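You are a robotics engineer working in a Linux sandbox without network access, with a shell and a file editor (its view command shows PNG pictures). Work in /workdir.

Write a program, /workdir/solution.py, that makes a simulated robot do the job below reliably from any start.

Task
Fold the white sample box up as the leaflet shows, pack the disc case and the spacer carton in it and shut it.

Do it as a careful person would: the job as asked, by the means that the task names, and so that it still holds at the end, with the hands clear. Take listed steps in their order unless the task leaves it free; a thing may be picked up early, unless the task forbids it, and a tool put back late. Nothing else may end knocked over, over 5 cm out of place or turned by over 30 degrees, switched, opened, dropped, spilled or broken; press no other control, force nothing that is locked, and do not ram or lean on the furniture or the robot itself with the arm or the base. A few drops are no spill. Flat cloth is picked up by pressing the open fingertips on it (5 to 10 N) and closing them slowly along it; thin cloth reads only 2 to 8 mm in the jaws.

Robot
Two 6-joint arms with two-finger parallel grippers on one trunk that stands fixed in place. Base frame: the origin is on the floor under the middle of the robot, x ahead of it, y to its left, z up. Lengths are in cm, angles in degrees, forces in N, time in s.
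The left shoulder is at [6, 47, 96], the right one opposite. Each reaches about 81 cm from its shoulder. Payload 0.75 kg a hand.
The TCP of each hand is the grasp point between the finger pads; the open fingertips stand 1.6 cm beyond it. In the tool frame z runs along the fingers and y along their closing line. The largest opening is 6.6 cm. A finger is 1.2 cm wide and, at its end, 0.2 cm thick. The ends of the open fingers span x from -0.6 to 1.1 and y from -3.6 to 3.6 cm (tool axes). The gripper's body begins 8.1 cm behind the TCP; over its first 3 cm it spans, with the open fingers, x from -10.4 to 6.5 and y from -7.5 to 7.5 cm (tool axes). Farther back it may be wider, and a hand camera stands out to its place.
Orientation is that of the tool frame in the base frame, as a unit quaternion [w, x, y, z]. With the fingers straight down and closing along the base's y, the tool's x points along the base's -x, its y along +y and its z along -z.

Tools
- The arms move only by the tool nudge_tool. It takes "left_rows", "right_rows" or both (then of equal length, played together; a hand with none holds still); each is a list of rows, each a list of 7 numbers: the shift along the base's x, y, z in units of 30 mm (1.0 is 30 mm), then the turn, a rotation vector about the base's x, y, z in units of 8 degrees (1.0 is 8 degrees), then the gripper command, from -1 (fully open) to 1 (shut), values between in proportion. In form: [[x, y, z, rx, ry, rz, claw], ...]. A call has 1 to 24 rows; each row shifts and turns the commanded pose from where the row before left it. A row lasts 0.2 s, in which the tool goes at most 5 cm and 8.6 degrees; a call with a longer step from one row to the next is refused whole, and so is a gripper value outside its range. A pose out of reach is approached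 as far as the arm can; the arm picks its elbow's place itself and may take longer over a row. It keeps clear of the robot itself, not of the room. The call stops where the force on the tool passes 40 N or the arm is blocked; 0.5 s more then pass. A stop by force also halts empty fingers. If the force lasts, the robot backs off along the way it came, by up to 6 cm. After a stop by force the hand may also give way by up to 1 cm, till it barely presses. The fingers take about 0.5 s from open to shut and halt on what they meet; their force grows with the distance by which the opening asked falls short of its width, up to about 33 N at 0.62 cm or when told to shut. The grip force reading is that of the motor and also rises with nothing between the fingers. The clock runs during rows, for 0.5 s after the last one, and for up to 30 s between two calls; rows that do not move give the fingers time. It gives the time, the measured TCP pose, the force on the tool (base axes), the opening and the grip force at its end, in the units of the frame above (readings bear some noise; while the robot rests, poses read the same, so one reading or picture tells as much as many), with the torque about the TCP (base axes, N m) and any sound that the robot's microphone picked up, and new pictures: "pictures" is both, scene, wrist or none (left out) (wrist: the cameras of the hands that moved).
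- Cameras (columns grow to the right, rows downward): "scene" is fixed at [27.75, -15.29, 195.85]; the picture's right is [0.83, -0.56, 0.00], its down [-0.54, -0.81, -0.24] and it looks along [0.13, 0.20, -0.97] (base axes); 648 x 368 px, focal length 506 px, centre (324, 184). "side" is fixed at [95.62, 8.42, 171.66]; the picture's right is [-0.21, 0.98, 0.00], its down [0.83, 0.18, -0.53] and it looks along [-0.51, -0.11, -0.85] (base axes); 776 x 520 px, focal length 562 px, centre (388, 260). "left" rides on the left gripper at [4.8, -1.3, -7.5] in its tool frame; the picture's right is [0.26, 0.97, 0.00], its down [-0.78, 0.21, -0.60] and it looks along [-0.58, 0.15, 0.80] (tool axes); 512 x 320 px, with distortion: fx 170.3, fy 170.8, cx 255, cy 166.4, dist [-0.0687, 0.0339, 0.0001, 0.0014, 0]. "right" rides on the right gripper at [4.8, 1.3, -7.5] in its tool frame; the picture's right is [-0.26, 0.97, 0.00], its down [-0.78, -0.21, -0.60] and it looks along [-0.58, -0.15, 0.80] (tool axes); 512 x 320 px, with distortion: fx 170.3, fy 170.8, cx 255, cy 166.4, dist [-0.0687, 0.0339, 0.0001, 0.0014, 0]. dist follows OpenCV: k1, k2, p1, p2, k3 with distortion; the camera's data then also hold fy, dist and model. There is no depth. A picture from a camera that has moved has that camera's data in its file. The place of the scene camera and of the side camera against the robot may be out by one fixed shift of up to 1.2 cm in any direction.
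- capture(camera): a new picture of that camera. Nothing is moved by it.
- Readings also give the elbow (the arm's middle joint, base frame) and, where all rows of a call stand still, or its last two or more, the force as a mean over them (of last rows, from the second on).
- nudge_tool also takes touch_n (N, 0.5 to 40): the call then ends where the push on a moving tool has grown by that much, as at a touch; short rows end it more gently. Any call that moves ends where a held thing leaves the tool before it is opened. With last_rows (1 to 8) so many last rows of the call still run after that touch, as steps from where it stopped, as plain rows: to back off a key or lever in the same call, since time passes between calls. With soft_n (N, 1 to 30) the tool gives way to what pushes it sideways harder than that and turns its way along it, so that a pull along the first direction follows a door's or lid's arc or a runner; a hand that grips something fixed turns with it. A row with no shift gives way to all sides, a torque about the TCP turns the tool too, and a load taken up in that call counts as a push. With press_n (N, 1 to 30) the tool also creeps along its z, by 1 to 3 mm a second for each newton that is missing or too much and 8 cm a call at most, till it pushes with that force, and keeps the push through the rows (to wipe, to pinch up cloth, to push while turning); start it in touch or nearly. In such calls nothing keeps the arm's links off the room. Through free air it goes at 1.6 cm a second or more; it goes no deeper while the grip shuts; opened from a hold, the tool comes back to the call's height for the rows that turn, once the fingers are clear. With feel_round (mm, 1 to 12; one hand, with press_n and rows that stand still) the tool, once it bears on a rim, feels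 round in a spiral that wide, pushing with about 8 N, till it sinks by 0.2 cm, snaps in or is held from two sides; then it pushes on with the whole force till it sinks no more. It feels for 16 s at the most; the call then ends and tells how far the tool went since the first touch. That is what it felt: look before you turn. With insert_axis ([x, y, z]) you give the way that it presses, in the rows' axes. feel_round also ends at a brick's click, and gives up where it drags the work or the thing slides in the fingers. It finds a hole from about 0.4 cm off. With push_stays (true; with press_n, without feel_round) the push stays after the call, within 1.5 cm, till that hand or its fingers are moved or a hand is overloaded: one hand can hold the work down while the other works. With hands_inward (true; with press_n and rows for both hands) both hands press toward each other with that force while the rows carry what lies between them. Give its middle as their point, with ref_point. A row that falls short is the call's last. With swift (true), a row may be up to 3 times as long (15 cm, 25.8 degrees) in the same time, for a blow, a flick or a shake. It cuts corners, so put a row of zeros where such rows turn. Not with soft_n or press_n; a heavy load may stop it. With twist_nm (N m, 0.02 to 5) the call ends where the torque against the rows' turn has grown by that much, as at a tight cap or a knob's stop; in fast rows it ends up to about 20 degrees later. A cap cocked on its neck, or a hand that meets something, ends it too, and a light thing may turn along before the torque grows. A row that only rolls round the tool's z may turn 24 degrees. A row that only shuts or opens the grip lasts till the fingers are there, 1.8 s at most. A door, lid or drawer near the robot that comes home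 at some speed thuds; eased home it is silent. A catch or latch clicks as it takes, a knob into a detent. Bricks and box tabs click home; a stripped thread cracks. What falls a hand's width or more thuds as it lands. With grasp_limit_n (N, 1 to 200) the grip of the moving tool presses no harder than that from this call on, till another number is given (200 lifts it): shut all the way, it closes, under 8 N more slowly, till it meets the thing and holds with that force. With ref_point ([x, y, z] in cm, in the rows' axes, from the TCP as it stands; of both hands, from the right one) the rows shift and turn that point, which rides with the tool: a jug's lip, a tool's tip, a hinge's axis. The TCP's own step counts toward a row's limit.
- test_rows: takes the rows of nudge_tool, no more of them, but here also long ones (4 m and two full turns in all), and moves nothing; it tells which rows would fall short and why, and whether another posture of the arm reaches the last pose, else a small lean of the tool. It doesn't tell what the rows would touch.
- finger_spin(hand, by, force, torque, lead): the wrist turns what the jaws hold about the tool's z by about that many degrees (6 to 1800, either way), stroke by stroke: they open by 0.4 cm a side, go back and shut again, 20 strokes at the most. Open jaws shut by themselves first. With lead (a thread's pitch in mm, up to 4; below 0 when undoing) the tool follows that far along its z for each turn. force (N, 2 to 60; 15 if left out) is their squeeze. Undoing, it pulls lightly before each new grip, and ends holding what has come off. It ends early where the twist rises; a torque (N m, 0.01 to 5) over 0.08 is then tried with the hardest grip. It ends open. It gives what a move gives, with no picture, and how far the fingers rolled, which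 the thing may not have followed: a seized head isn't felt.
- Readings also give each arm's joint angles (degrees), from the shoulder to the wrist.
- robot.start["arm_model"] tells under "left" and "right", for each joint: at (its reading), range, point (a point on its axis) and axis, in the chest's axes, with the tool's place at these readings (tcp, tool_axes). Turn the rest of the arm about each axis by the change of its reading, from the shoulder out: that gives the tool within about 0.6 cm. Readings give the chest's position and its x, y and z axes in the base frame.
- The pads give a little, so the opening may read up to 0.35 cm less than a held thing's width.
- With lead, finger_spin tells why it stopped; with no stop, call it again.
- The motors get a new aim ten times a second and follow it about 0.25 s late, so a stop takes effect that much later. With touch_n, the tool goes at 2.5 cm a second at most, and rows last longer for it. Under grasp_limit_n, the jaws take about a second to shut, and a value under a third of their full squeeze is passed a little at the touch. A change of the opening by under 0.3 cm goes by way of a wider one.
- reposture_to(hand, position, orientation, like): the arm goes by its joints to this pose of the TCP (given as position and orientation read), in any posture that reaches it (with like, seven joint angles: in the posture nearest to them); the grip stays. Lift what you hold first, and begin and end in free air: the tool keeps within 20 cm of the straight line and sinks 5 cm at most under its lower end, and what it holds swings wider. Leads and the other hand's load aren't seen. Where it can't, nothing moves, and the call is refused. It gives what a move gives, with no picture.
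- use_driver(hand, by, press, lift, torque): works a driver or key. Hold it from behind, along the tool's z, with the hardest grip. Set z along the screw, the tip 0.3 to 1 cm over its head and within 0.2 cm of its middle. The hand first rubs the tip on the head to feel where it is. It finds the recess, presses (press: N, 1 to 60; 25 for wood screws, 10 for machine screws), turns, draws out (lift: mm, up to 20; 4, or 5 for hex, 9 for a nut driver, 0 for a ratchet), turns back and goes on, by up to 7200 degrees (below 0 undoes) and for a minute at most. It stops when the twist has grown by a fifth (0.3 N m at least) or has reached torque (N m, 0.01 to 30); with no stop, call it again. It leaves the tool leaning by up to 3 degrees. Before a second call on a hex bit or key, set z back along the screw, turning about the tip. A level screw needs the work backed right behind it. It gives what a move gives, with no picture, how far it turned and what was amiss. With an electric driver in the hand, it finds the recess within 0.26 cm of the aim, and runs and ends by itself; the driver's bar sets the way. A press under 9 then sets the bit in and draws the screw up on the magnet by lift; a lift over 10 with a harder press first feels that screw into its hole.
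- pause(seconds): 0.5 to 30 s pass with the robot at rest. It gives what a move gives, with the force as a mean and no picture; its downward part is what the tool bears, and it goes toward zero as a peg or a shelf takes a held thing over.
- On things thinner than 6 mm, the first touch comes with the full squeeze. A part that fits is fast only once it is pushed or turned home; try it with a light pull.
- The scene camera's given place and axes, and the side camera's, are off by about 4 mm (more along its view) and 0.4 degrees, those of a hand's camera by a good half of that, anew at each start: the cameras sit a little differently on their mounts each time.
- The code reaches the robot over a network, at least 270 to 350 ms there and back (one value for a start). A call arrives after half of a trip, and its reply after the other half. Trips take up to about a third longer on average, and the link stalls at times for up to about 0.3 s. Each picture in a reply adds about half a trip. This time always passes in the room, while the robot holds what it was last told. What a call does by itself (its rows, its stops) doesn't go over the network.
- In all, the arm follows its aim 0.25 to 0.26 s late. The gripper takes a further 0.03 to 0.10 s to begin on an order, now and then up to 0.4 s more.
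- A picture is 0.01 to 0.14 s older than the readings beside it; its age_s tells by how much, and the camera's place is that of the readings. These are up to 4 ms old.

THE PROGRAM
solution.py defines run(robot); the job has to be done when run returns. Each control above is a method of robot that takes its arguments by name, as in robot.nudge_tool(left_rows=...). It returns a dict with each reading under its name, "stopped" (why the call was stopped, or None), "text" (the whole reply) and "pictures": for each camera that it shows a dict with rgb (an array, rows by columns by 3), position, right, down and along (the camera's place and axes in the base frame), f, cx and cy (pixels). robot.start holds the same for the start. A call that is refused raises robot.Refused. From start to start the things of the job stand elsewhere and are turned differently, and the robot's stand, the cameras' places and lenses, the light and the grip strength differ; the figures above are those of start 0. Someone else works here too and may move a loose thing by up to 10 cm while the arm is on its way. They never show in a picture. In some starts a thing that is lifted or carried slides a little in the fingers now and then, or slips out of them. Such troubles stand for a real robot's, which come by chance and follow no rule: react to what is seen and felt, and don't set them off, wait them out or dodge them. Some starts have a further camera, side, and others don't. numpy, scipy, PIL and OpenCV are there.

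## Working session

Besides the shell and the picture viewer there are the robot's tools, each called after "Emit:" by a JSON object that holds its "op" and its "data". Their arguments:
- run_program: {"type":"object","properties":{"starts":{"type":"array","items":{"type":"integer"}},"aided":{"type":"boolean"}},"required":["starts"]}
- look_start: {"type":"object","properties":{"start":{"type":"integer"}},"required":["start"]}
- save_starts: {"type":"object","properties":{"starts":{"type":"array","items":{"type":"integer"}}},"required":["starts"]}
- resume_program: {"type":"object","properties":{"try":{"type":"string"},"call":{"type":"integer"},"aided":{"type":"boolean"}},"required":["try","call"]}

Start 0 reads:
t: 0.0
left_position: [36.37, 20.41, 100.39]
left_orientation: [-0.006, 0.001, 1.0, 0.005]
left_force: [0.8, 0.5, -0.7]
left_moment: [0.01, -0.05, 0.02]
left_opening: 6.6
left_grip_force: 0.0
left_joint angles: [41.2, 9.8, 0.0, 88.2, 0.0, 82.9, 41.0]
left_elbow: [14.3, 39.81, 124.52]
right_position: [27.55, -62.56, 105.63]
right_orientation: [-0.01, 0.001, 1.0, 0.005]
right_force: [0.8, 0.1, -1.2]
right_moment: [0.03, 0.0, 0.0]
right_opening: 6.6
right_grip_force: 0.1
right_joint angles: [-35.7, -16.8, 0.0, 108.4, -0.2, 89.7, -35.6]
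right_elbow: [3.6, -45.3, 126.41]
chest position: [0.0, 0.02, 96.0]
chest axes: [[1.0, 0.0, 0.0], [0.0, 1.0, 0.0], [0.0, 0.0, 1.0]]
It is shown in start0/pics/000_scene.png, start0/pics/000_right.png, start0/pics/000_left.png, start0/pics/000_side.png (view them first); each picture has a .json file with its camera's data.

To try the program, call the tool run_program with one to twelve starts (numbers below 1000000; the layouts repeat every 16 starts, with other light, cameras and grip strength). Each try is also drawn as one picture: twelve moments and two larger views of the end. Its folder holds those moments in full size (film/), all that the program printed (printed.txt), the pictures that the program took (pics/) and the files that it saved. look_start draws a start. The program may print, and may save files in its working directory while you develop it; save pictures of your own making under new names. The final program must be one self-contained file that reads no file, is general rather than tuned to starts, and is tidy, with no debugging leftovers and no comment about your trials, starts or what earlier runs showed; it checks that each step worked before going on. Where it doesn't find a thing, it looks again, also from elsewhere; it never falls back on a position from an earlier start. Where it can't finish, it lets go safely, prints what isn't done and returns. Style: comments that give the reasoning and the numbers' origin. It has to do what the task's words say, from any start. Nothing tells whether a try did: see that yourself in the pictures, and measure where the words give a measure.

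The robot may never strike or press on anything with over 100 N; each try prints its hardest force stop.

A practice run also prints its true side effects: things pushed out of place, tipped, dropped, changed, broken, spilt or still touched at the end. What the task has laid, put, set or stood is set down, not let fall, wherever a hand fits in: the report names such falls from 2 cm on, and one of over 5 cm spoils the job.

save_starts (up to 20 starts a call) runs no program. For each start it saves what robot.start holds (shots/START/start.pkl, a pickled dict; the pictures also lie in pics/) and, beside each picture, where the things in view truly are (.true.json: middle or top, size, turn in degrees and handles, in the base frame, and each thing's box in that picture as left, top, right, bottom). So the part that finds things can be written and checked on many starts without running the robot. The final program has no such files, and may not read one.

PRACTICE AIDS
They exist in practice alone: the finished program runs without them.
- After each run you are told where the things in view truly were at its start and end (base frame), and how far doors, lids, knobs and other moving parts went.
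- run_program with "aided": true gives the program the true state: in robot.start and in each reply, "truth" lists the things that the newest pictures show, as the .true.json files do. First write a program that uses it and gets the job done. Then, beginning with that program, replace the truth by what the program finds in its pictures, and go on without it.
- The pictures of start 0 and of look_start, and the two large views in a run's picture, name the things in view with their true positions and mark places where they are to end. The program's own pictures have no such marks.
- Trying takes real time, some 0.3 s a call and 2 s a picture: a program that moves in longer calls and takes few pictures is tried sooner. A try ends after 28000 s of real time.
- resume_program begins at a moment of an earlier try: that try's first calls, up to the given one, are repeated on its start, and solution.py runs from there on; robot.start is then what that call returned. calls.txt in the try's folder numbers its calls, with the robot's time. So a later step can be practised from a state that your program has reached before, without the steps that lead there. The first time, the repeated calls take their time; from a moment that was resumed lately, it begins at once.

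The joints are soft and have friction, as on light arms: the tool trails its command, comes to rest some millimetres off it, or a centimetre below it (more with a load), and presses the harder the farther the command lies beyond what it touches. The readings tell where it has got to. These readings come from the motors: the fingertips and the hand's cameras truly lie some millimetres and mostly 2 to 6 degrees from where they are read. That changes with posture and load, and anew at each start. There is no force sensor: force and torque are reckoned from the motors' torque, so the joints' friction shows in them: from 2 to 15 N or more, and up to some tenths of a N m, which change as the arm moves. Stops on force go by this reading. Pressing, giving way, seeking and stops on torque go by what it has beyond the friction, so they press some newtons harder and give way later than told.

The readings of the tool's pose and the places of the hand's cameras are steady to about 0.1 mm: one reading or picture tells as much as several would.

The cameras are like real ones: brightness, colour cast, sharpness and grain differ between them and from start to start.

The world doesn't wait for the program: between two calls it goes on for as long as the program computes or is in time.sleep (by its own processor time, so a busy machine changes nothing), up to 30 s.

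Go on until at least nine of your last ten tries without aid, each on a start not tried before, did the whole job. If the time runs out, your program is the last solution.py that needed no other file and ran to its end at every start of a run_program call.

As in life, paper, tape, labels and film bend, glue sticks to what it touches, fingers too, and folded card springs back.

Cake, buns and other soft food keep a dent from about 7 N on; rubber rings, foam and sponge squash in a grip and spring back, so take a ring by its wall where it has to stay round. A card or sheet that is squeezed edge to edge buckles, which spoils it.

```bash
cd /workdir; ls -laR . | head -60; nproc; free -g; python3 -V; python3 -c "import cv2, scipy, numpy; print(cv2.__version__, scipy.__version__, numpy.__version__)"
```

```text
.:
total 16
drwxr-xr-x  4 agent agent 4096 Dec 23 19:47 .
drwxr-xr-x 22 root  root  4096 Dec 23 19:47 ..
drwxr-xr-x  2 agent agent 4096 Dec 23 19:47 pics
drwxr-xr-x  3 agent agent 4096 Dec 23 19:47 start0

./pics:
total 8
drwxr-xr-x 2 agent agent 4096 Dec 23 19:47 .
drwxr-xr-x 4 agent agent 4096 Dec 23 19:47 ..

./start0:
total 12
drwxr-xr-x 3 agent agent 4096 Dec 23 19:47 .
drwxr-xr-x 4 agent agent 4096 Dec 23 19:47 ..
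drwxr-xr-x 2 agent agent 4096 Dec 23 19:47 pics

./start0/pics:
total 1220
drwxr-xr-x 2 agent agent   4096 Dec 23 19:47 .
drwxr-xr-x 3 agent agent   4096 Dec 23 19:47 ..
-rw-r--r-- 1 agent agent    272 Jan  1  1970 000_left.json
-rw-r--r-- 1 agent agent 216069 Jan  1  1970 000_left.png
-rw-r--r-- 1 agent agent    276 Jan  1  1970 000_right.json
-rw-r--r-- 1 agent agent 168961 Jan  1  1970 000_right.png
-rw-r--r-- 1 agent agent    196 Jan  1  1970 000_scene.json
-rw-r--r-- 1 agent agent 300529 Jan  1  1970 000_scene.png
-rw-r--r-- 1 agent agent    195 Jan  1  1970 000_side.json
-rw-r--r-- 1 agent agent 529580 Jan  1  1970 000_side.png
2
               total        used        free      shared  buff/cache   available
Mem:               3           0           3           0           0           3
Swap:              0           0           0
Python 3.13.15
4.12.0 1.16.1 2.3.5
```

View /workdir/start0/pics/000_scene.png

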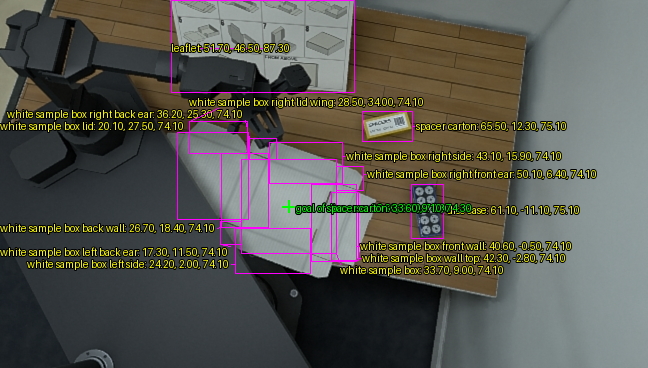

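View /workdir/start0/pics/000_side.png

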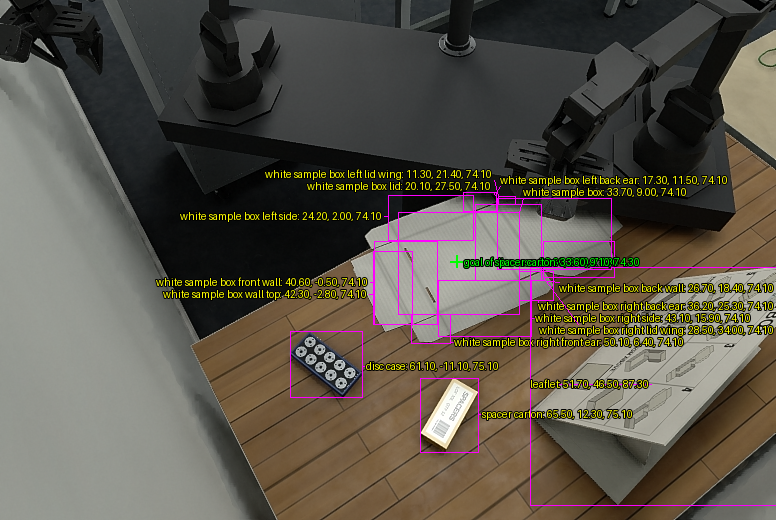

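View /workdir/start0/pics/000_left.png

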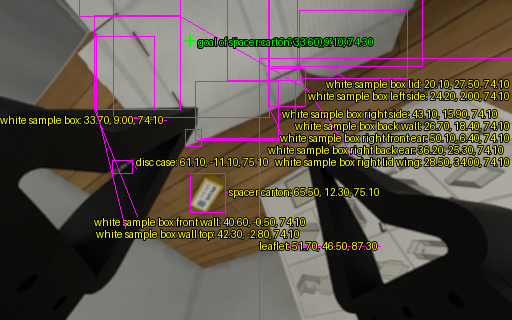

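View /workdir/start0/pics/000_right.png

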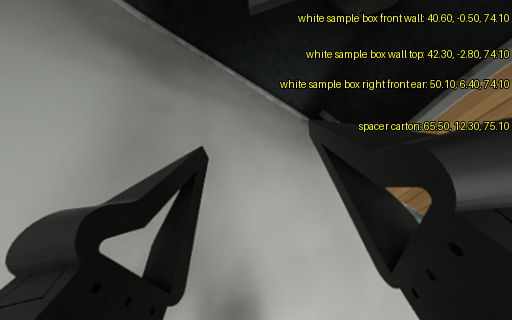

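Emit:
{"op": "save_starts", "data": {"starts": [0,1,2,3,4,5,6,7,8,9,10,11,12,13,14,15]}}

```text
shots/0: start.pkl, pics/000_scene.true.json, pics/000_right.true.json, pics/000_left.true.json, pics/000_side.true.json
shots/1: start.pkl, pics/000_scene.true.json, pics/000_right.true.json, pics/000_left.true.json, pics/000_side.true.json
shots/2: start.pkl, pics/000_scene.true.json, pics/000_right.true.json, pics/000_left.true.json, pics/000_side.true.json
shots/3: start.pkl, pics/000_scene.true.json, pics/000_right.true.json, pics/000_left.true.json, pics/000_side.true.json
shots/4: start.pkl, pics/000_scene.true.json, pics/000_right.true.json, pics/000_left.true.json, pics/000_side.true.json
shots/5: start.pkl, pics/000_scene.true.json, pics/000_right.true.json, pics/000_left.true.json, pics/000_side.true.json
shots/6: start.pkl, pics/000_scene.true.json, pics/000_right.true.json, pics/000_left.true.json, pics/000_side.true.json
shots/7: start.pkl, pics/000_scene.true.json, pics/000_right.true.json, pics/000_left.true.json, pics/000_side.true.json
shots/8: start.pkl, pics/000_scene.true.json, pics/000_right.true.json, pics/000_left.true.json, pics/000_side.true.json
shots/9: start.pkl, pics/000_scene.true.json, pics/000_right.true.json, pics/000_left.true.json, pics/000_side.true.json
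shots/10: start.pkl, pics/000_scene.true.json, pics/000_right.true.json, pics/000_left.true.json, pics/000_side.true.json
shots/11: start.pkl, pics/000_scene.true.json, pics/000_right.true.json, pics/000_left.true.json, pics/000_side.true.json
shots/12: start.pkl, pics/000_scene.true.json, pics/000_right.true.json, pics/000_left.true.json, pics/000_side.true.json
shots/13: start.pkl, pics/000_scene.true.json, pics/000_right.true.json, pics/000_left.true.json, pics/000_side.true.json
shots/14: start.pkl, pics/000_scene.true.json, pics/000_right.true.json, pics/000_left.true.json, pics/000_side.true.json
shots/15: start.pkl, pics/000_scene.true.json, pics/000_right.true.json, pics/000_left.true.json, pics/000_side.true.json
```

```bash
cd /workdir; cat start0/pics/*.json; ls -R shots | head -40
```

```text
{"position": [31.7, 19.04, 107.94], "right": [-0.254, 0.9671, 0.0135], "down": [0.7839, 0.1977, 0.5885], "along": [0.5665, 0.1601, -0.8084], "f": 170.3, "cx": 255.0, "cy": 166.4, "fy": 170.8, "dist": [-0.0687, 0.0339, 0.0001, 0.0014, 0], "model": "radial", "age_s": 0.038}{"position": [22.92, -61.42, 113.26], "right": [0.2576, 0.9662, 0.0055], "down": [0.7874, -0.2133, 0.5784], "along": [0.5601, -0.1447, -0.8157], "f": 170.3, "cx": 255.0, "cy": 166.4, "fy": 170.8, "dist": [-0.0687, 0.0339, 0.0001, 0.0014, 0], "model": "radial", "age_s": 0.049}{"position": [27.75, -15.29, 195.85], "right": [0.8309, -0.5564, 0.0], "down": [-0.5403, -0.807, -0.2384], "along": [0.1327, 0.1981, -0.9712], "f": 505.5, "cx": 324.0, "cy": 184.0, "age_s": 0.067}{"position": [95.62, 8.42, 171.66], "right": [-0.2063, 0.9785, 0.0], "down": [0.8323, 0.1755, -0.5258], "along": [-0.5145, -0.1085, -0.8506], "f": 562.4, "cx": 388.0, "cy": 260.0, "age_s": 0.102}shots:
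0
1
10
11
12
13
14
15
2
3
4
5
6
7
8
9

shots/0:
pics
start.pkl

shots/0/pics:
000_left.json
000_left.png
000_left.true.json
000_right.json
000_right.png
000_right.true.json
000_scene.json
000_scene.png
000_scene.true.json
000_side.json
000_side.png
000_side.true.json

shots/1:
pics
start.pkl
```

```bash
cd /workdir; cat shots/0/pics/000_scene.true.json; echo; python3 -c "
import pickle
s=pickle.load(open('shots/0/start.pkl','rb'))
for k,v in s.items():
    if k=='pictures':
        for c,p in v.items(): print(c,{a:(b if a!='rgb' else b.shape) for a,b in p.items()})
    else: print(k,v)
"
```

```text
{"time_s": 0.0, "things": [{"name": "white sample box", "centre": [33.7, 9.0, 74.1], "size": [18.3, 18.3, 0.3], "yaw": 36.0, "tilt": 0, "foot_top_z": [74.0, 74.3], "box": [241, 159, 336, 253]}, {"name": "disc case", "centre": [61.1, -11.1, 75.1], "size": [12.8, 5.4, 2.3], "yaw": -116.0, "tilt": 0, "foot_top_z": [74.0, 76.3], "box": [411, 184, 443, 238]}, {"name": "white sample box inside", "top": [33.6, 9.1, 74.3], "size": [15.6, 14.6], "yaw": 36.0}, {"name": "spacer carton", "centre": [65.5, 12.3, 75.1], "size": [11.5, 5.0, 2.2], "yaw": -20.0, "tilt": 0, "foot_top_z": [74.0, 76.2], "box": [362, 111, 412, 141]}, {"name": "white sample box right back ear", "centre": [36.2, 25.3, 74.1], "handles": [[34.6, 26.8, 74.1]], "moves": "turns", "axis": [0.81, 0.59, 0.0], "pivot": [38.0, 23.0, 74.1], "now": 0.0, "shut_open": [90.0, 0.0], "box": [249, 138, 276, 159]}, {"name": "white sample box right side", "centre": [43.1, 15.9, 74.1], "moves": "turns", "axis": [0.59, -0.81, 0.0], "pivot": [41.1, 14.4, 74.1], "now": 0.0, "shut_open": [90.0, 0.0], "box": [269, 142, 342, 183]}, {"name": "white sample box back wall", "centre": [26.7, 18.4, 74.1], "moves": "turns", "axis": [0.81, 0.59, 0.0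], "pivot": [28.3, 16.4, 74.1], "now": -0.0, "shut_open": [90.0, 0.0], "box": [221, 153, 268, 227]}, {"name": "white sample box right lid wing", "centre": [28.5, 34.0, 74.1], "handles": [[29.1, 35.9, 74.1]], "moves": "turns", "axis": [0.59, -0.81, 0.0], "pivot": [27.1, 32.6, 74.1], "now": 0.0, "shut_open": [90.0, 0.0], "box": [189, 121, 247, 153]}, {"name": "white sample box lid", "centre": [20.1, 27.5, 74.1], "moves": "turns", "axis": [0.81, 0.59, 0.0], "pivot": [25.2, 20.5, 74.1], "now": 0.0, "shut_open": [90.0, 0.0], "box": [177, 132, 248, 219]}, {"name": "white sample box right front ear", "centre": [50.1, 6.4, 74.1], "handles": [[51.1, 4.3, 74.1]], "moves": "turns", "axis": [-0.81, -0.59, 0.0], "pivot": [48.4, 8.8, 74.1], "now": -0.0, "shut_open": [90.0, 0.0], "box": [336, 166, 363, 190]}, {"name": "white sample box left back ear", "centre": [17.3, 11.5, 74.1], "handles": [[16.9, 13.8, 74.1]], "moves": "turns", "axis": [0.81, 0.59, 0.0], "pivot": [19.0, 9.1, 74.1], "now": 0.0, "shut_open": [90.0, 0.0], "box": [220, 221, 241, 244]}, {"name": "white sample box front wall", "centre": [40.6, -0.5, 74.1], "moves": "turns", "axis": [-0.81, -0.59, 0.0], "pivot": [39.1, 1.6, 74.1], "now": -0.0, "shut_open": [90.0, 0.0], "box": [311, 184, 356, 261]}, {"name": "white sample box left side", "centre": [24.2, 2.0, 74.1], "moves": "turns", "axis": [-0.59, 0.81, 0.0], "pivot": [26.3, 3.6, 74.1], "now": 0.0, "shut_open": [90.0, 0.0], "box": [235, 228, 310, 273]}, {"name": "leaflet", "centre": [51.7, 46.5, 87.3], "size": [42.0, 19.3, 26.5], "yaw": -38.0, "tilt": 0, "foot_top_z": [74.0, 100.5], "box": [171, 0, 354, 92]}, {"name": "white sample box wall top", "centre": [42.3, -2.8, 74.1], "moves": "turns", "axis": [-0.81, -0.59, 0.0], "pivot": [42.1, -2.5, 74.1], "now": -0.0, "shut_open":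 [90.0, 0.0], "box": [331, 192, 358, 260]}, {"name": "white sample box left lid wing", "centre": [11.3, 21.4, 74.1], "handles": [[9.4, 21.5, 74.1]], "moves": "turns", "axis": [-0.59, 0.81, 0.0], "pivot": [13.1, 22.3, 74.1], "now": 0.0, "shut_open": [90.0, 0.0]}]}
stopped None
text t: 0.0
left_position: [36.37, 20.41, 100.39]
left_orientation: [-0.006, 0.001, 1.0, 0.005]
left_force: [0.8, 0.5, -0.7]
left_moment: [0.01, -0.05, 0.02]
left_opening: 6.6
left_grip_force: 0.0
left_joint angles: [41.2, 9.8, 0.0, 88.2, 0.0, 82.9, 41.0]
left_elbow: [14.3, 39.81, 124.52]
right_position: [27.55, -62.56, 105.63]
right_orientation: [-0.01, 0.001, 1.0, 0.005]
right_force: [0.8, 0.1, -1.2]
right_moment: [0.03, 0.0, 0.0]
right_opening: 6.6
right_grip_force: 0.1
right_joint angles: [-35.7, -16.8, 0.0, 108.4, -0.2, 89.7, -35.6]
right_elbow: [3.6, -45.3, 126.41]
chest position: [0.0, 0.02, 96.0]
chest axes: [[1.0, 0.0, 0.0], [0.0, 1.0, 0.0], [0.0, 0.0, 1.0]]
t 0.0
left_position [36.37, 20.41, 100.39]
left_orientation [-0.006, 0.001, 1.0, 0.005]
left_force [0.8, 0.5, -0.7]
left_moment [0.01, -0.05, 0.02]
left_opening 6.6
left_grip_force 0.0
left_joint angles [41.2, 9.8, 0.0, 88.2, 0.0, 82.9, 41.0]
left_elbow [14.3, 39.81, 124.52]
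right_position [27.55, -62.56, 105.63]
right_orientation [-0.01, 0.001, 1.0, 0.005]
right_force [0.8, 0.1, -1.2]
right_moment [0.03, 0.0, 0.0]
right_opening 6.6
right_grip_force 0.1
right_joint angles [-35.7, -16.8, 0.0, 108.4, -0.2, 89.7, -35.6]
right_elbow [3.6, -45.3, 126.41]
chest position [0.0, 0.02, 96.0]
chest axes [[1.0, 0.0, 0.0], [0.0, 1.0, 0.0], [0.0, 0.0, 1.0]]
scene {'position': array([ 27.75, -15.29, 195.85]), 'right': array([ 0.8309, -0.5564,  0.    ]), 'down': array([-0.5403, -0.807 , -0.2384]), 'along': array([ 0.1327,  0.1981, -0.9712]), 'f': 505.5, 'cx': 324.0, 'cy': 184.0, 'age_s': 0.067, 'rgb': (368, 648, 3)}
right {'position': array([ 22.92, -61.42, 113.26]), 'right': array([0.2576, 0.9662, 0.0055]), 'down': array([ 0.7874, -0.2133,  0.5784]), 'along': array([ 0.5601, -0.1447, -0.8157]), 'f': 170.3, 'cx': 255.0, 'cy': 166.4, 'fy': 170.8, 'dist': array([-0.0687,  0.0339,  0.0001,  0.0014,  0.    ]), 'model': 'radial', 'age_s': 0.049, 'rgb': (320, 512, 3)}
left {'position': array([ 31.7 ,  19.04, 107.94]), 'right': array([-0.254 ,  0.9671,  0.0135]), 'down': array([0.7839, 0.1977, 0.5885]), 'along': array([ 0.5665,  0.1601, -0.8084]), 'f': 170.3, 'cx': 255.0, 'cy': 166.4, 'fy': 170.8, 'dist': array([-0.0687,  0.0339,  0.0001,  0.0014,  0.    ]), 'model': 'radial', 'age_s': 0.038, 'rgb': (320, 512, 3)}
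side {'position': array([ 95.62,   8.42, 171.66]), 'right': array([-0.2063,  0.9785,  0.    ]), 'down': array([ 0.8323,  0.1755, -0.5258]), 'along': array([-0.5145, -0.1085, -0.8506]), 'f': 562.4, 'cx': 388.0, 'cy': 260.0, 'age_s': 0.102, 'rgb': (520, 776, 3)}
arm_model {'left': {'at': [41.18, 9.81, 0.0, 88.2, 0.05, 82.93, 41.01], 'range': [[-175.0, 175.0], [-104.0, 70.0], [0.0, 0.0], [2.0, 178.0], [-175.0, 175.0], [-105.0, 126.0], [-175.0, 175.0]], 'point': [[6.0, 47.0, -4.8], [6.0, 47.0, 0.0], [6.0, 47.0, 0.0], [14.26, 39.77, 28.55], [29.17, 26.73, 25.76], [36.62, 20.21, 24.37], [36.49, 20.32, 13.9]], 'axis': [[0.0, 0.0, -1.0], [0.6585, 0.7526, 0.0], [0.0, 0.0, 0.0], [0.6585, 0.7526, 0.0], [-0.7453, 0.652, 0.1393], [0.6584, 0.7527, -0.0009], [0.0129, -0.0102, 0.9999]], 'slides': [False, False, False, False, False, False, False], 'tcp': [36.37, 20.41, 4.4], 'tool_axes': [[-0.9999, 0.002, 0.0121], [0.0021, 0.9999, 0.0101], [-0.0121, 0.0102, -0.9999]]}, 'right': {'at': [-35.7, -16.79, 0.0, 108.37, -0.17, 89.73, -35.65], 'range': [[-175.0, 175.0], [-104.0, 70.0], [0.0, 0.0], [2.0, 178.0], [-175.0, 175.0], [-105.0, 126.0], [-175.0, 175.0]], 'point': [[6.0, -47.0, -4.81], [6.0, -47.0, 0.0], [6.0, -47.0, 0.0], [3.59, -45.27, 30.44], [19.83, -56.94, 29.89], [27.94, -62.77, 29.61], [27.73, -62.66, 19.14]], 'axis': [[0.0, 0.0, 1.0], [0.5836, 0.812, 0.0], [0.0, 0.0, 0.0], [0.5836, 0.812, 0.0], [0.8117, -0.5834, -0.0276], [0.5835, 0.8121, -0.003], [-0.0204, 0.011, -0.9997]], 'slides': [False, False, False, False, False, False, False], 'tcp': [27.55, -62.55, 9.64], 'tool_axes': [[-0.9998, 0.0016, 0.0196], [0.0018, 0.9999, 0.0109], [-0.0196, 0.011, -0.9997]]}}
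```

View /workdir/shots/0/pics/000_side.png

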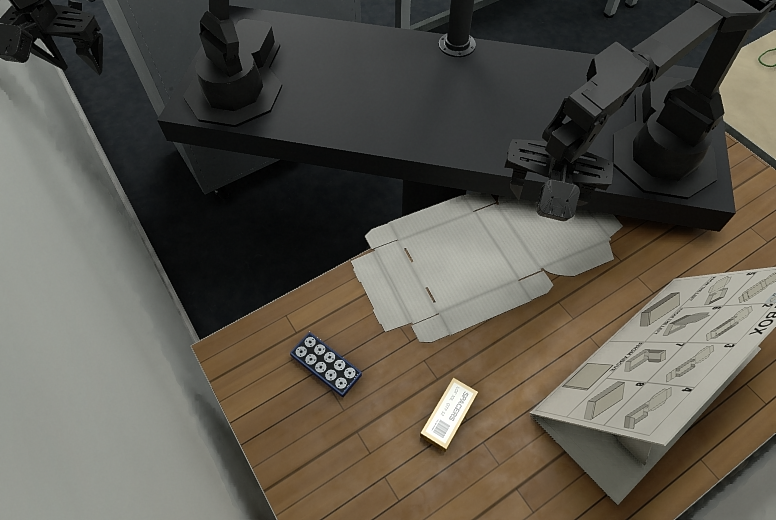

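View /workdir/shots/0/pics/000_scene.png

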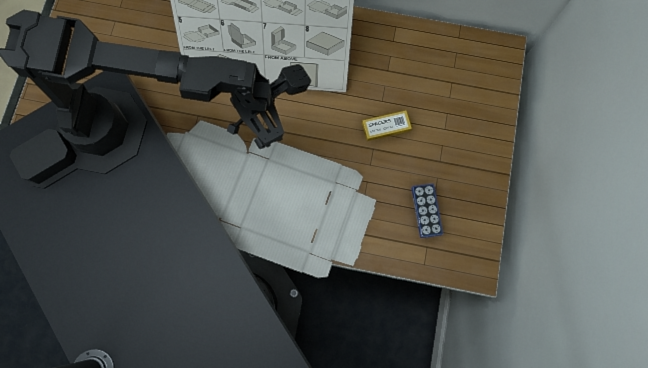

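```bash
cd /workdir; mkdir -p dev; python3 -c "
import cv2, numpy as np, json, os, pickle
for k,rng in enumerate([range(0,6),range(6,12),range(12,16)]):
    ims=[cv2.resize(cv2.imread(f'shots/{i}/pics/000_scene.png'),(648,368)) for i in rng]
    for im,i in zip(ims,rng): cv2.putText(im,str(i),(10,30),0,1,(0,0,255),2)
    cv2.imwrite(f'dev/m{k}.png',np.vstack([np.hstack(ims[j:j+2]) for j in range(0,len(ims),2)]))
for i in range(16):
    T={}
    for c in ['scene','side','left','right']:
        p=f'shots/{i}/pics/000_{c}.true.json'
        if os.path.exists(p):
            for t in json.load(open(p))['things']: T[t['name']]=t
    s=pickle.load(open(f'shots/{i}/start.pkl','rb'))
    print(i, s['left_position'], s['right_position'], s['chest position'], s['pictures']['scene']['position'], s['pictures']['scene']['rgb'].shape, s['pictures']['scene']['f'], s['pictures'].get('side',{}).get('position'), s['arm_model']['left']['point'][1])
    for n in T:
        if 'size' in T[n]: print('    ',n,T[n].get('centre',T[n].get('top')),T[n]['size'],T[n]['yaw'],T[n].get('foot_top_z'))
"
```

```text
0 [36.37, 20.41, 100.39] [27.55, -62.56, 105.63] [0.0, 0.02, 96.0] [ 27.75 -15.29 195.85] (368, 648, 3) 505.5 [ 95.62   8.42 171.66] [6.0, 47.0, 0.0]
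     white sample box [33.7, 9.0, 74.1] [18.3, 18.3, 0.3] 36.0 [74.0, 74.3]
     disc case [61.1, -11.1, 75.1] [12.8, 5.4, 2.3] -116.0 [74.0, 76.3]
     white sample box inside [33.6, 9.1, 74.3] [15.6, 14.6] 36.0 None
     spacer carton [65.5, 12.3, 75.1] [11.5, 5.0, 2.2] -20.0 [74.0, 76.2]
     leaflet [51.7, 46.5, 87.3] [42.0, 19.3, 26.5] -38.0 [74.0, 100.5]
1 [32.96, 12.62, 100.63] [25.78, -64.72, 105.1] [0.01, -0.02, 96.0] [ 25.1  -15.19 193.51] (368, 648, 3) 505.5 [ 26.99  65.33 162.81] [6.0, 47.0, 0.0]
     white sample box [37.0, 10.0, 74.1] [18.3, 18.3, 0.3] 51.0 [74.0, 74.3]
     disc case [58.3, -10.4, 75.1] [12.8, 5.4, 2.3] 51.0 [74.0, 76.3]
     white sample box inside [36.9, 10.1, 74.3] [15.6, 14.6] 51.0 None
     spacer carton [68.9, -15.9, 75.1] [11.5, 5.0, 2.2] 115.0 [74.0, 76.2]
2 [35.23, 27.37, 98.21] [28.64, -60.84, 101.98] [-0.0, -0.0, 96.0] [ 18.4  -37.12 190.6 ] (368, 648, 3) 505.5 [ 91.44   4.25 176.98] [6.0, 47.0, 0.0]
     white sample box [38.5, 22.9, 74.1] [18.3, 18.3, 0.3] 52.0 [74.0, 74.3]
     disc case [60.9, -16.0, 75.1] [12.8, 5.4, 2.3] -143.0 [74.0, 76.3]
     white sample box inside [38.4, 23.0, 74.3] [15.6, 14.6] 52.0 None
     spacer carton [50.0, -6.8, 75.1] [11.5, 5.0, 2.2] -16.0 [74.0, 76.2]
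     leaflet [61.9, 37.4, 87.3] [42.0, 19.3, 26.5] -58.0 [74.0, 100.5]
3 [42.67, 22.82, 97.06] [27.97, -61.68, 95.84] [0.01, -0.01, 95.99] [ 45.54 -39.17 187.13] (368, 648, 3) 505.5 [ 20.73  88.15 143.94] [6.0, 47.0, 0.0]
     white sample box [39.3, 9.7, 74.1] [18.3, 18.3, 0.3] 65.0 [74.0, 74.3]
     disc case [58.9, -6.5, 75.1] [12.8, 5.4, 2.3] -101.0 [74.0, 76.3]
     white sample box inside [39.1, 9.8, 74.3] [15.6, 14.6] 65.0 None
     spacer carton [66.6, 15.8, 75.1] [11.5, 5.0, 2.2] -91.0 [74.0, 76.2]
     leaflet [42.1, 51.7, 87.3] [42.0, 19.3, 26.5] -33.0 [74.0, 100.5]
4 [37.09, 28.28, 97.16] [33.72, -10.27, 103.35] [-0.0, 0.01, 96.03] [ 79.71  16.27 202.25] (368, 648, 3) 505.5 [ 13.79 -11.15 170.69] [6.0, 47.0, 0.0]
     white sample box [34.3, 11.7, 74.1] [18.3, 18.3, 0.3] 44.0 [74.0, 74.3]
     disc case [64.8, 14.3, 75.1] [12.8, 5.4, 2.3] -39.0 [74.0, 76.3]
     white sample box inside [34.2, 11.9, 74.3] [15.6, 14.6] 44.0 None
     spacer carton [52.7, -9.4, 75.1] [11.5, 5.0, 2.2] 98.0 [74.0, 76.2]
     leaflet [47.5, 41.8, 87.3] [42.0, 19.3, 26.5] -54.0 [74.0, 100.5]
5 [28.68, 3.12, 106.8] [41.29, -32.19, 103.45] [-0.0, -0.0, 96.0] [ 44.1    3.64 178.48] (368, 648, 3) 365.8 [-24.32  72.41 170.29] [6.0, 47.0, 0.0]
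     white sample box [38.2, -2.6, 74.1] [18.3, 18.3, 0.3] -1.0 [74.0, 74.3]
     disc case [33.4, -30.8, 75.1] [12.8, 5.4, 2.3] -81.0 [74.0, 76.3]
     white sample box inside [38.2, -2.4, 74.3] [15.6, 14.6] -1.0 None
     spacer carton [51.9, -30.3, 75.1] [11.5, 5.0, 2.2] -156.0 [74.0, 76.2]
6 [31.64, 15.68, 102.86] [27.08, -9.94, 106.76] [-0.0, -0.02, 96.0] [ 91.19  -1.52 153.84] (368, 648, 3) 434.2 [ 43.92 -49.16 157.38] [6.0, 47.0, 0.0]
     white sample box [32.9, 11.7, 74.1] [18.3, 18.3, 0.3] 30.0 [74.0, 74.3]
     disc case [50.7, -14.5, 75.1] [12.8, 5.4, 2.3] 130.0 [74.0, 76.3]
     white sample box inside [32.9, 11.9, 74.3] [15.6, 14.6] 30.0 None
     spacer carton [61.1, -4.0, 75.1] [11.5, 5.0, 2.2] 173.0 [74.0, 76.2]
7 [34.28, 31.94, 106.67] [28.16, -6.23, 105.25] [-0.0, -0.01, 95.98] [ 64.05  14.08 170.84] (368, 648, 3) 447.2 [-15.32  25.39 161.33] [6.0, 47.0, 0.0]
     white sample box [37.6, 20.0, 74.1] [18.3, 18.3, 0.3] 59.0 [74.0, 74.3]
     disc case [53.0, -5.6, 75.1] [12.8, 5.4, 2.3] -59.0 [74.0, 76.3]
     white sample box inside [37.5, 20.1, 74.3] [15.6, 14.6] 59.0 None
     spacer carton [61.5, 8.3, 75.1] [11.5, 5.0, 2.2] 128.0 [74.0, 76.2]
     leaflet [50.7, 47.8, 87.3] [42.0, 19.3, 26.5] -47.0 [74.0, 100.5]
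8 [28.32, 5.33, 105.47] [44.57, -32.77, 96.67] [0.0, 0.01, 96.0] [ 30.41  28.68 173.43] (368, 648, 3) 341.9 [ 10.65 -41.38 161.43] [6.0, 47.0, 0.0]
     white sample box [49.0, 3.7, 74.1] [18.3, 18.3, 0.3] 5.0 [74.0, 74.3]
     disc case [37.5, -34.0, 75.1] [12.8, 5.4, 2.3] 33.0 [74.0, 76.3]
     white sample box inside [49.0, 3.8, 74.3] [15.6, 14.6] 5.0 None
     spacer carton [51.9, -29.3, 75.1] [11.5, 5.0, 2.2] 118.0 [74.0, 76.2]
9 [35.03, 3.33, 99.09] [46.63, -36.48, 98.37] [-0.01, 0.02, 96.02] [ 58.09  -2.69 176.72] (368, 648, 3) 364.5 [  4.05 -34.09 159.98] [6.0, 47.0, 0.0]
     white sample box [39.9, 0.0, 74.1] [18.3, 18.3, 0.3] -7.0 [74.0, 74.3]
     disc case [37.9, -31.0, 75.1] [12.8, 5.4, 2.3] -148.0 [74.0, 76.3]
     white sample box inside [39.9, 0.2, 74.3] [15.6, 14.6] -7.0 None
     spacer carton [52.0, -32.1, 75.1] [11.5, 5.0, 2.2] -54.0 [74.0, 76.2]
10 [26.8, 10.77, 106.08] [33.18, -70.86, 99.82] [0.01, -0.02, 96.0] [ 27.14 -35.7  195.46] (368, 648, 3) 455.8 [ 30.67  77.17 157.46] [6.0, 47.0, 0.0]
     white sample box [38.2, 12.2, 74.1] [18.3, 18.3, 0.3] 64.0 [74.0, 74.3]
     disc case [54.4, -17.8, 75.1] [12.8, 5.4, 2.3] 141.0 [74.0, 76.3]
     white sample box inside [38.1, 12.3, 74.3] [15.6, 14.6] 64.0 None
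     spacer carton [65.3, -11.7, 75.1] [11.5, 5.0, 2.2] -88.0 [74.0, 76.2]
11 [28.8, 0.26, 105.54] [42.22, -33.29, 101.94] [0.0, 0.01, 95.99] [ 32.11 -30.9  175.24] (368, 648, 3) 368.0 [ 66.96  47.71 163.44] [6.0, 47.0, 0.0]
     white sample box [42.6, 0.6, 74.1] [18.3, 18.3, 0.3] -14.0 [74.0, 74.3]
     disc case [35.1, -26.1, 75.1] [12.8, 5.4, 2.3] -91.0 [74.0, 76.3]
     white sample box inside [42.7, 0.7, 74.3] [15.6, 14.6] -14.0 None
     spacer carton [53.4, -31.3, 75.1] [11.5, 5.0, 2.2] 77.0 [74.0, 76.2]
12 [28.74, -0.42, 94.33] [35.46, -38.07, 96.9] [0.01, -0.01, 96.0] [  2.01   6.58 210.44] (368, 648, 3) 505.5 [ 31.1   66.81 148.98] [6.0, 47.0, 0.0]
     white sample box [34.5, 3.1, 74.1] [18.3, 18.3, 0.3] -12.0 [74.0, 74.3]
     disc case [27.3, -31.9, 75.1] [12.8, 5.4, 2.3] -112.0 [74.0, 76.3]
     white sample box inside [34.6, 3.3, 74.3] [15.6, 14.6] -12.0 None
     spacer carton [40.0, -34.6, 75.1] [11.5, 5.0, 2.2] 139.0 [74.0, 76.2]
13 [34.87, 4.82, 100.38] [35.86, -21.25, 102.88] [0.01, 0.02, 96.01] [ 53.34 -20.51 177.07] (368, 648, 3) 452.0 [  1.36 -44.78 156.85] [6.0, 47.0, 0.0]
     white sample box [47.1, 4.7, 74.1] [18.3, 18.3, 0.3] 3.0 [74.0, 74.3]
     disc case [39.6, -33.0, 75.1] [12.8, 5.4, 2.3] -32.0 [74.0, 76.3]
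     white sample box inside [47.1, 4.9, 74.3] [15.6, 14.6] 3.0 None
     spacer carton [52.2, -33.0, 75.1] [11.5, 5.0, 2.2] 98.0 [74.0, 76.2]
14 [28.23, 6.02, 107.17] [47.78, -34.22, 98.84] [-0.0, -0.02, 96.0] [ 15.77 -14.89 178.37] (368, 648, 3) 352.2 [ 65.22  56.96 149.7 ] [6.0, 47.0, 0.0]
     white sample box [41.3, 2.4, 74.1] [18.3, 18.3, 0.3] 34.0 [74.0, 74.3]
     disc case [25.4, -27.9, 75.1] [12.8, 5.4, 2.3] -103.0 [74.0, 76.3]
     white sample box inside [41.2, 2.6, 74.3] [15.6, 14.6] 34.0 None
     spacer carton [41.2, -35.6, 75.1] [11.5, 5.0, 2.2] -22.0 [74.0, 76.2]
15 [42.42, 30.99, 106.02] [27.64, -62.28, 100.78] [-0.01, 0.0, 96.0] [ 13.35 -36.91 190.02] (368, 648, 3) 505.5 [-76.37  18.41 185.43] [6.0, 47.0, 0.0]
     white sample box [30.5, 13.5, 74.1] [18.3, 18.3, 0.3] 59.0 [74.0, 74.3]
     disc case [48.2, -5.1, 75.1] [12.8, 5.4, 2.3] -160.0 [74.0, 76.3]
     white sample box inside [30.4, 13.6, 74.3] [15.6, 14.6] 59.0 None
     spacer carton [58.5, -9.1, 75.1] [11.5, 5.0, 2.2] -130.0 [74.0, 76.2]
     leaflet [54.9, 40.6, 87.3] [42.0, 19.3, 26.5] -53.0 [74.0, 100.5]
```

View /workdir/dev/m0.png

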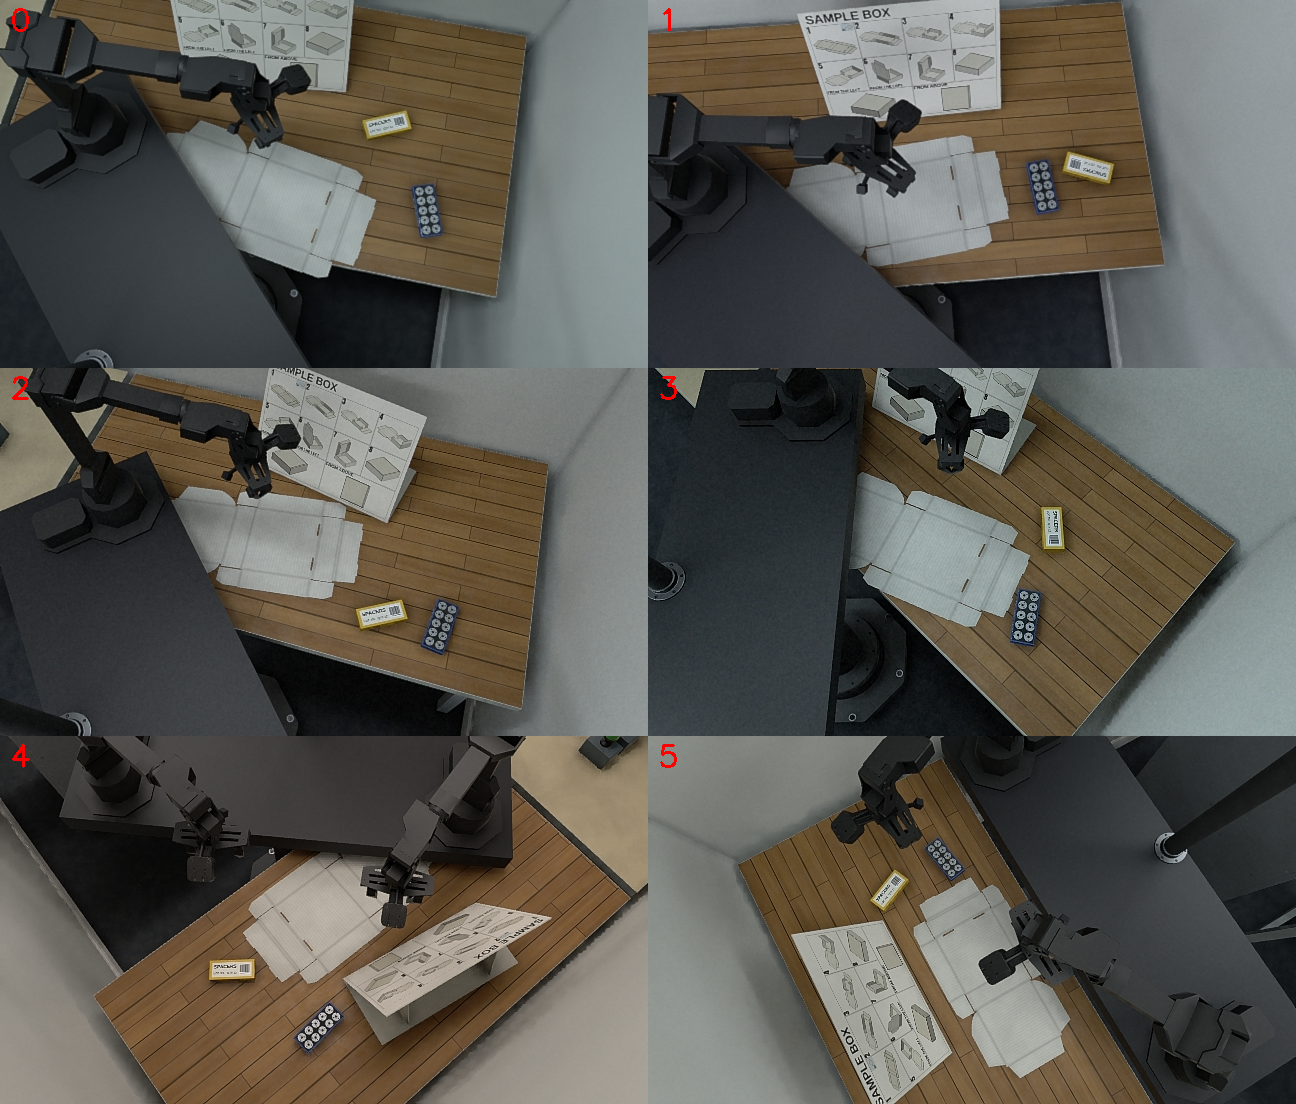

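View /workdir/dev/m1.png

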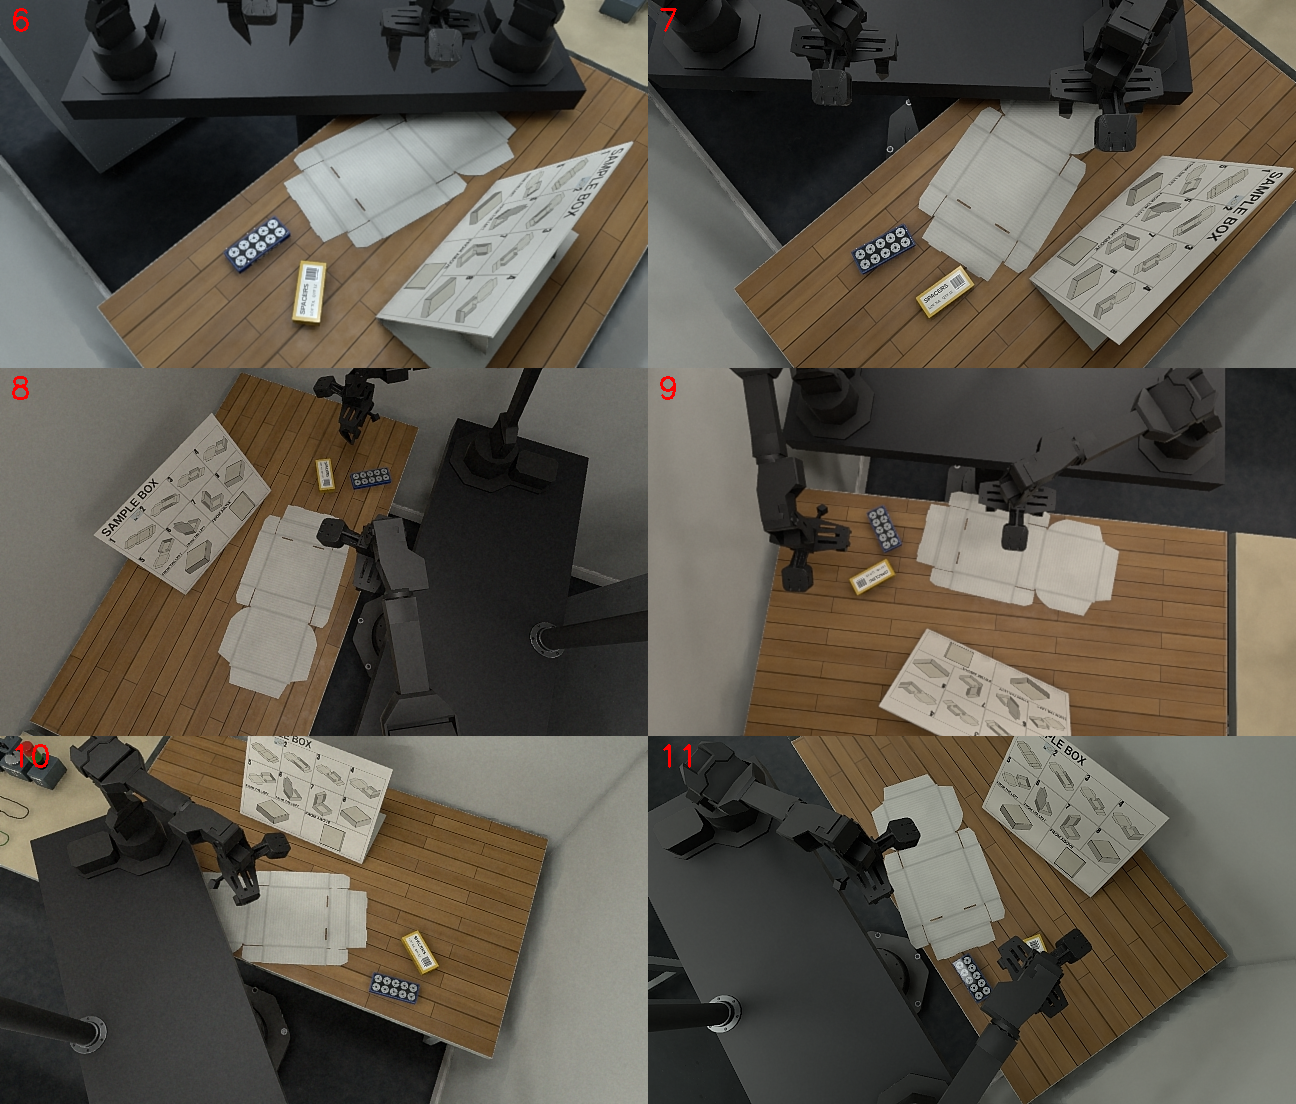

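View /workdir/dev/m2.png

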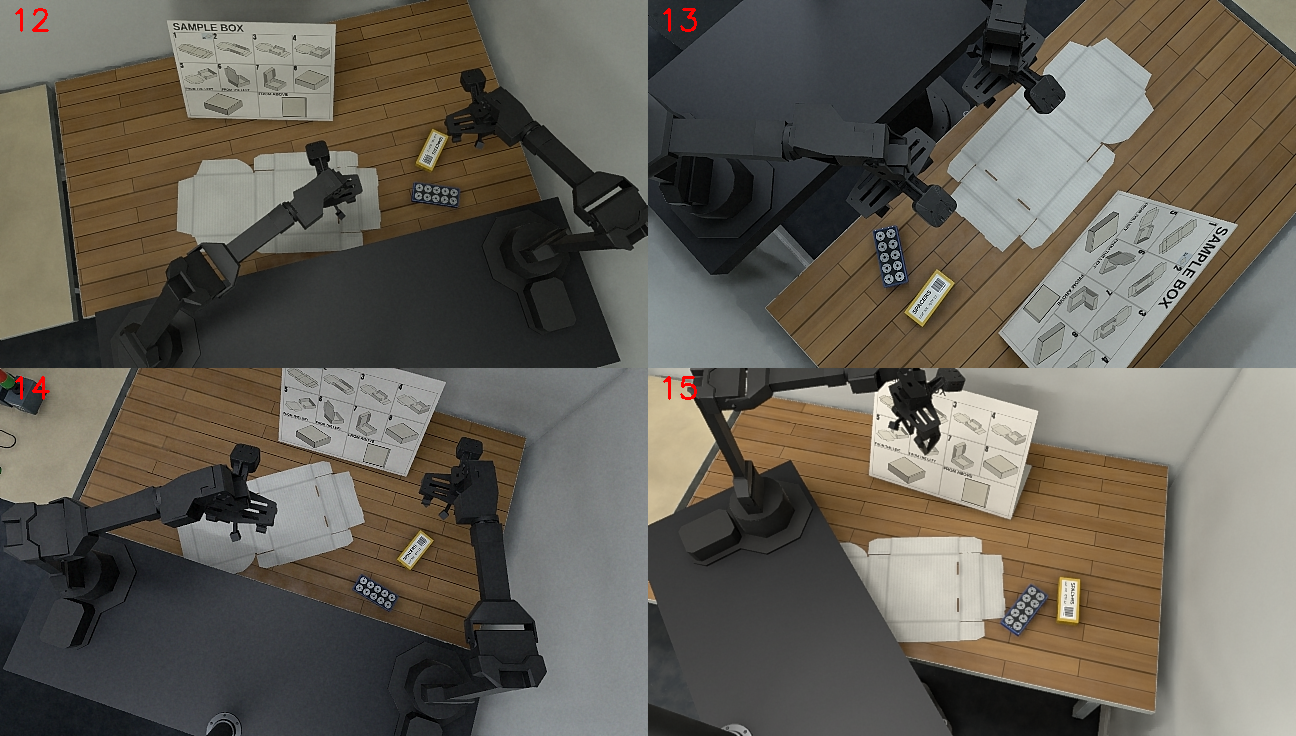

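```bash
cd /workdir; cat > solution.py <<'EOF'
import numpy as np, cv2
from scipy.spatial.transform import Rotation as Rot

def q2R(q): return Rot.from_quat([q[1],q[2],q[3],q[0]]).as_matrix()
def R2q(R):
    q=Rot.from_matrix(R).as_quat(); return [float(q[3]),float(q[0]),float(q[1]),float(q[2])]
def unit(v): v=np.array(v,float); return v/np.linalg.norm(v)

def run(robot):
    s=robot.start
    T={t['name']:t for t in s['truth']} if isinstance(s['truth'],list) else s['truth']
    print(type(s['truth']), list(T))
    cur={'p':np.array(s['left_position']),'R':q2R(s['left_orientation'])}
    def move(p,R,pics='none'):
        d=np.array(p)-cur['p']; w=np.degrees(Rot.from_matrix(R@cur['R'].T).as_rotvec())
        n=int(max(1,np.ceil(np.linalg.norm(d)/4),np.ceil(np.linalg.norm(w)/8)))
        rows=[list(d/n/3)+list(w/n/8)+[-1] for _ in range(n)]
        for i in range(0,n,24):
            r=robot.nudge_tool(left_rows=rows[i:i+24],pictures=pics if i+24>=n else 'none')
        cur['p']=np.array(p); cur['R']=R
        print(r['text']); print('cmd',p,R2q(R))
        return r
    L=T['leaflet']; print(L)
    yaw=np.radians(L['yaw']); ex=np.array([np.cos(yaw),np.sin(yaw),0]); ey=np.array([-np.sin(yaw),np.cos(yaw),0]); ez=np.array([0,0,1.])
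    c=np.array(L['centre'])
    up=unit(ey*19.3+ez*26.5); nrm=np.cross(ex,up)
    camT=np.array([[0.26,0.97,0],[-0.78,0.21,-0.6],[-0.58,0.15,0.8]]).T
    U,_,V=np.linalg.svd(camT); camT=U@V
    for (a,b) in [(-13,6),(-4,6),(5,6),(13,6),(13,-1),(5,-1),(-4,-1),(-13,-1),(-9,-6),(9,-6)]:
        tgt=c+ex*a+up*(b+1)
        along=-nrm; down=up; right=np.cross(down,along)
        R=np.array([right,down,along]).T@camT.T
        campos=tgt+nrm*14.5
        p=campos-R@np.array([4.8,-1.3,-7.5])
        move(p,R,'wrist')
EOF
```

```text
(no output)
```

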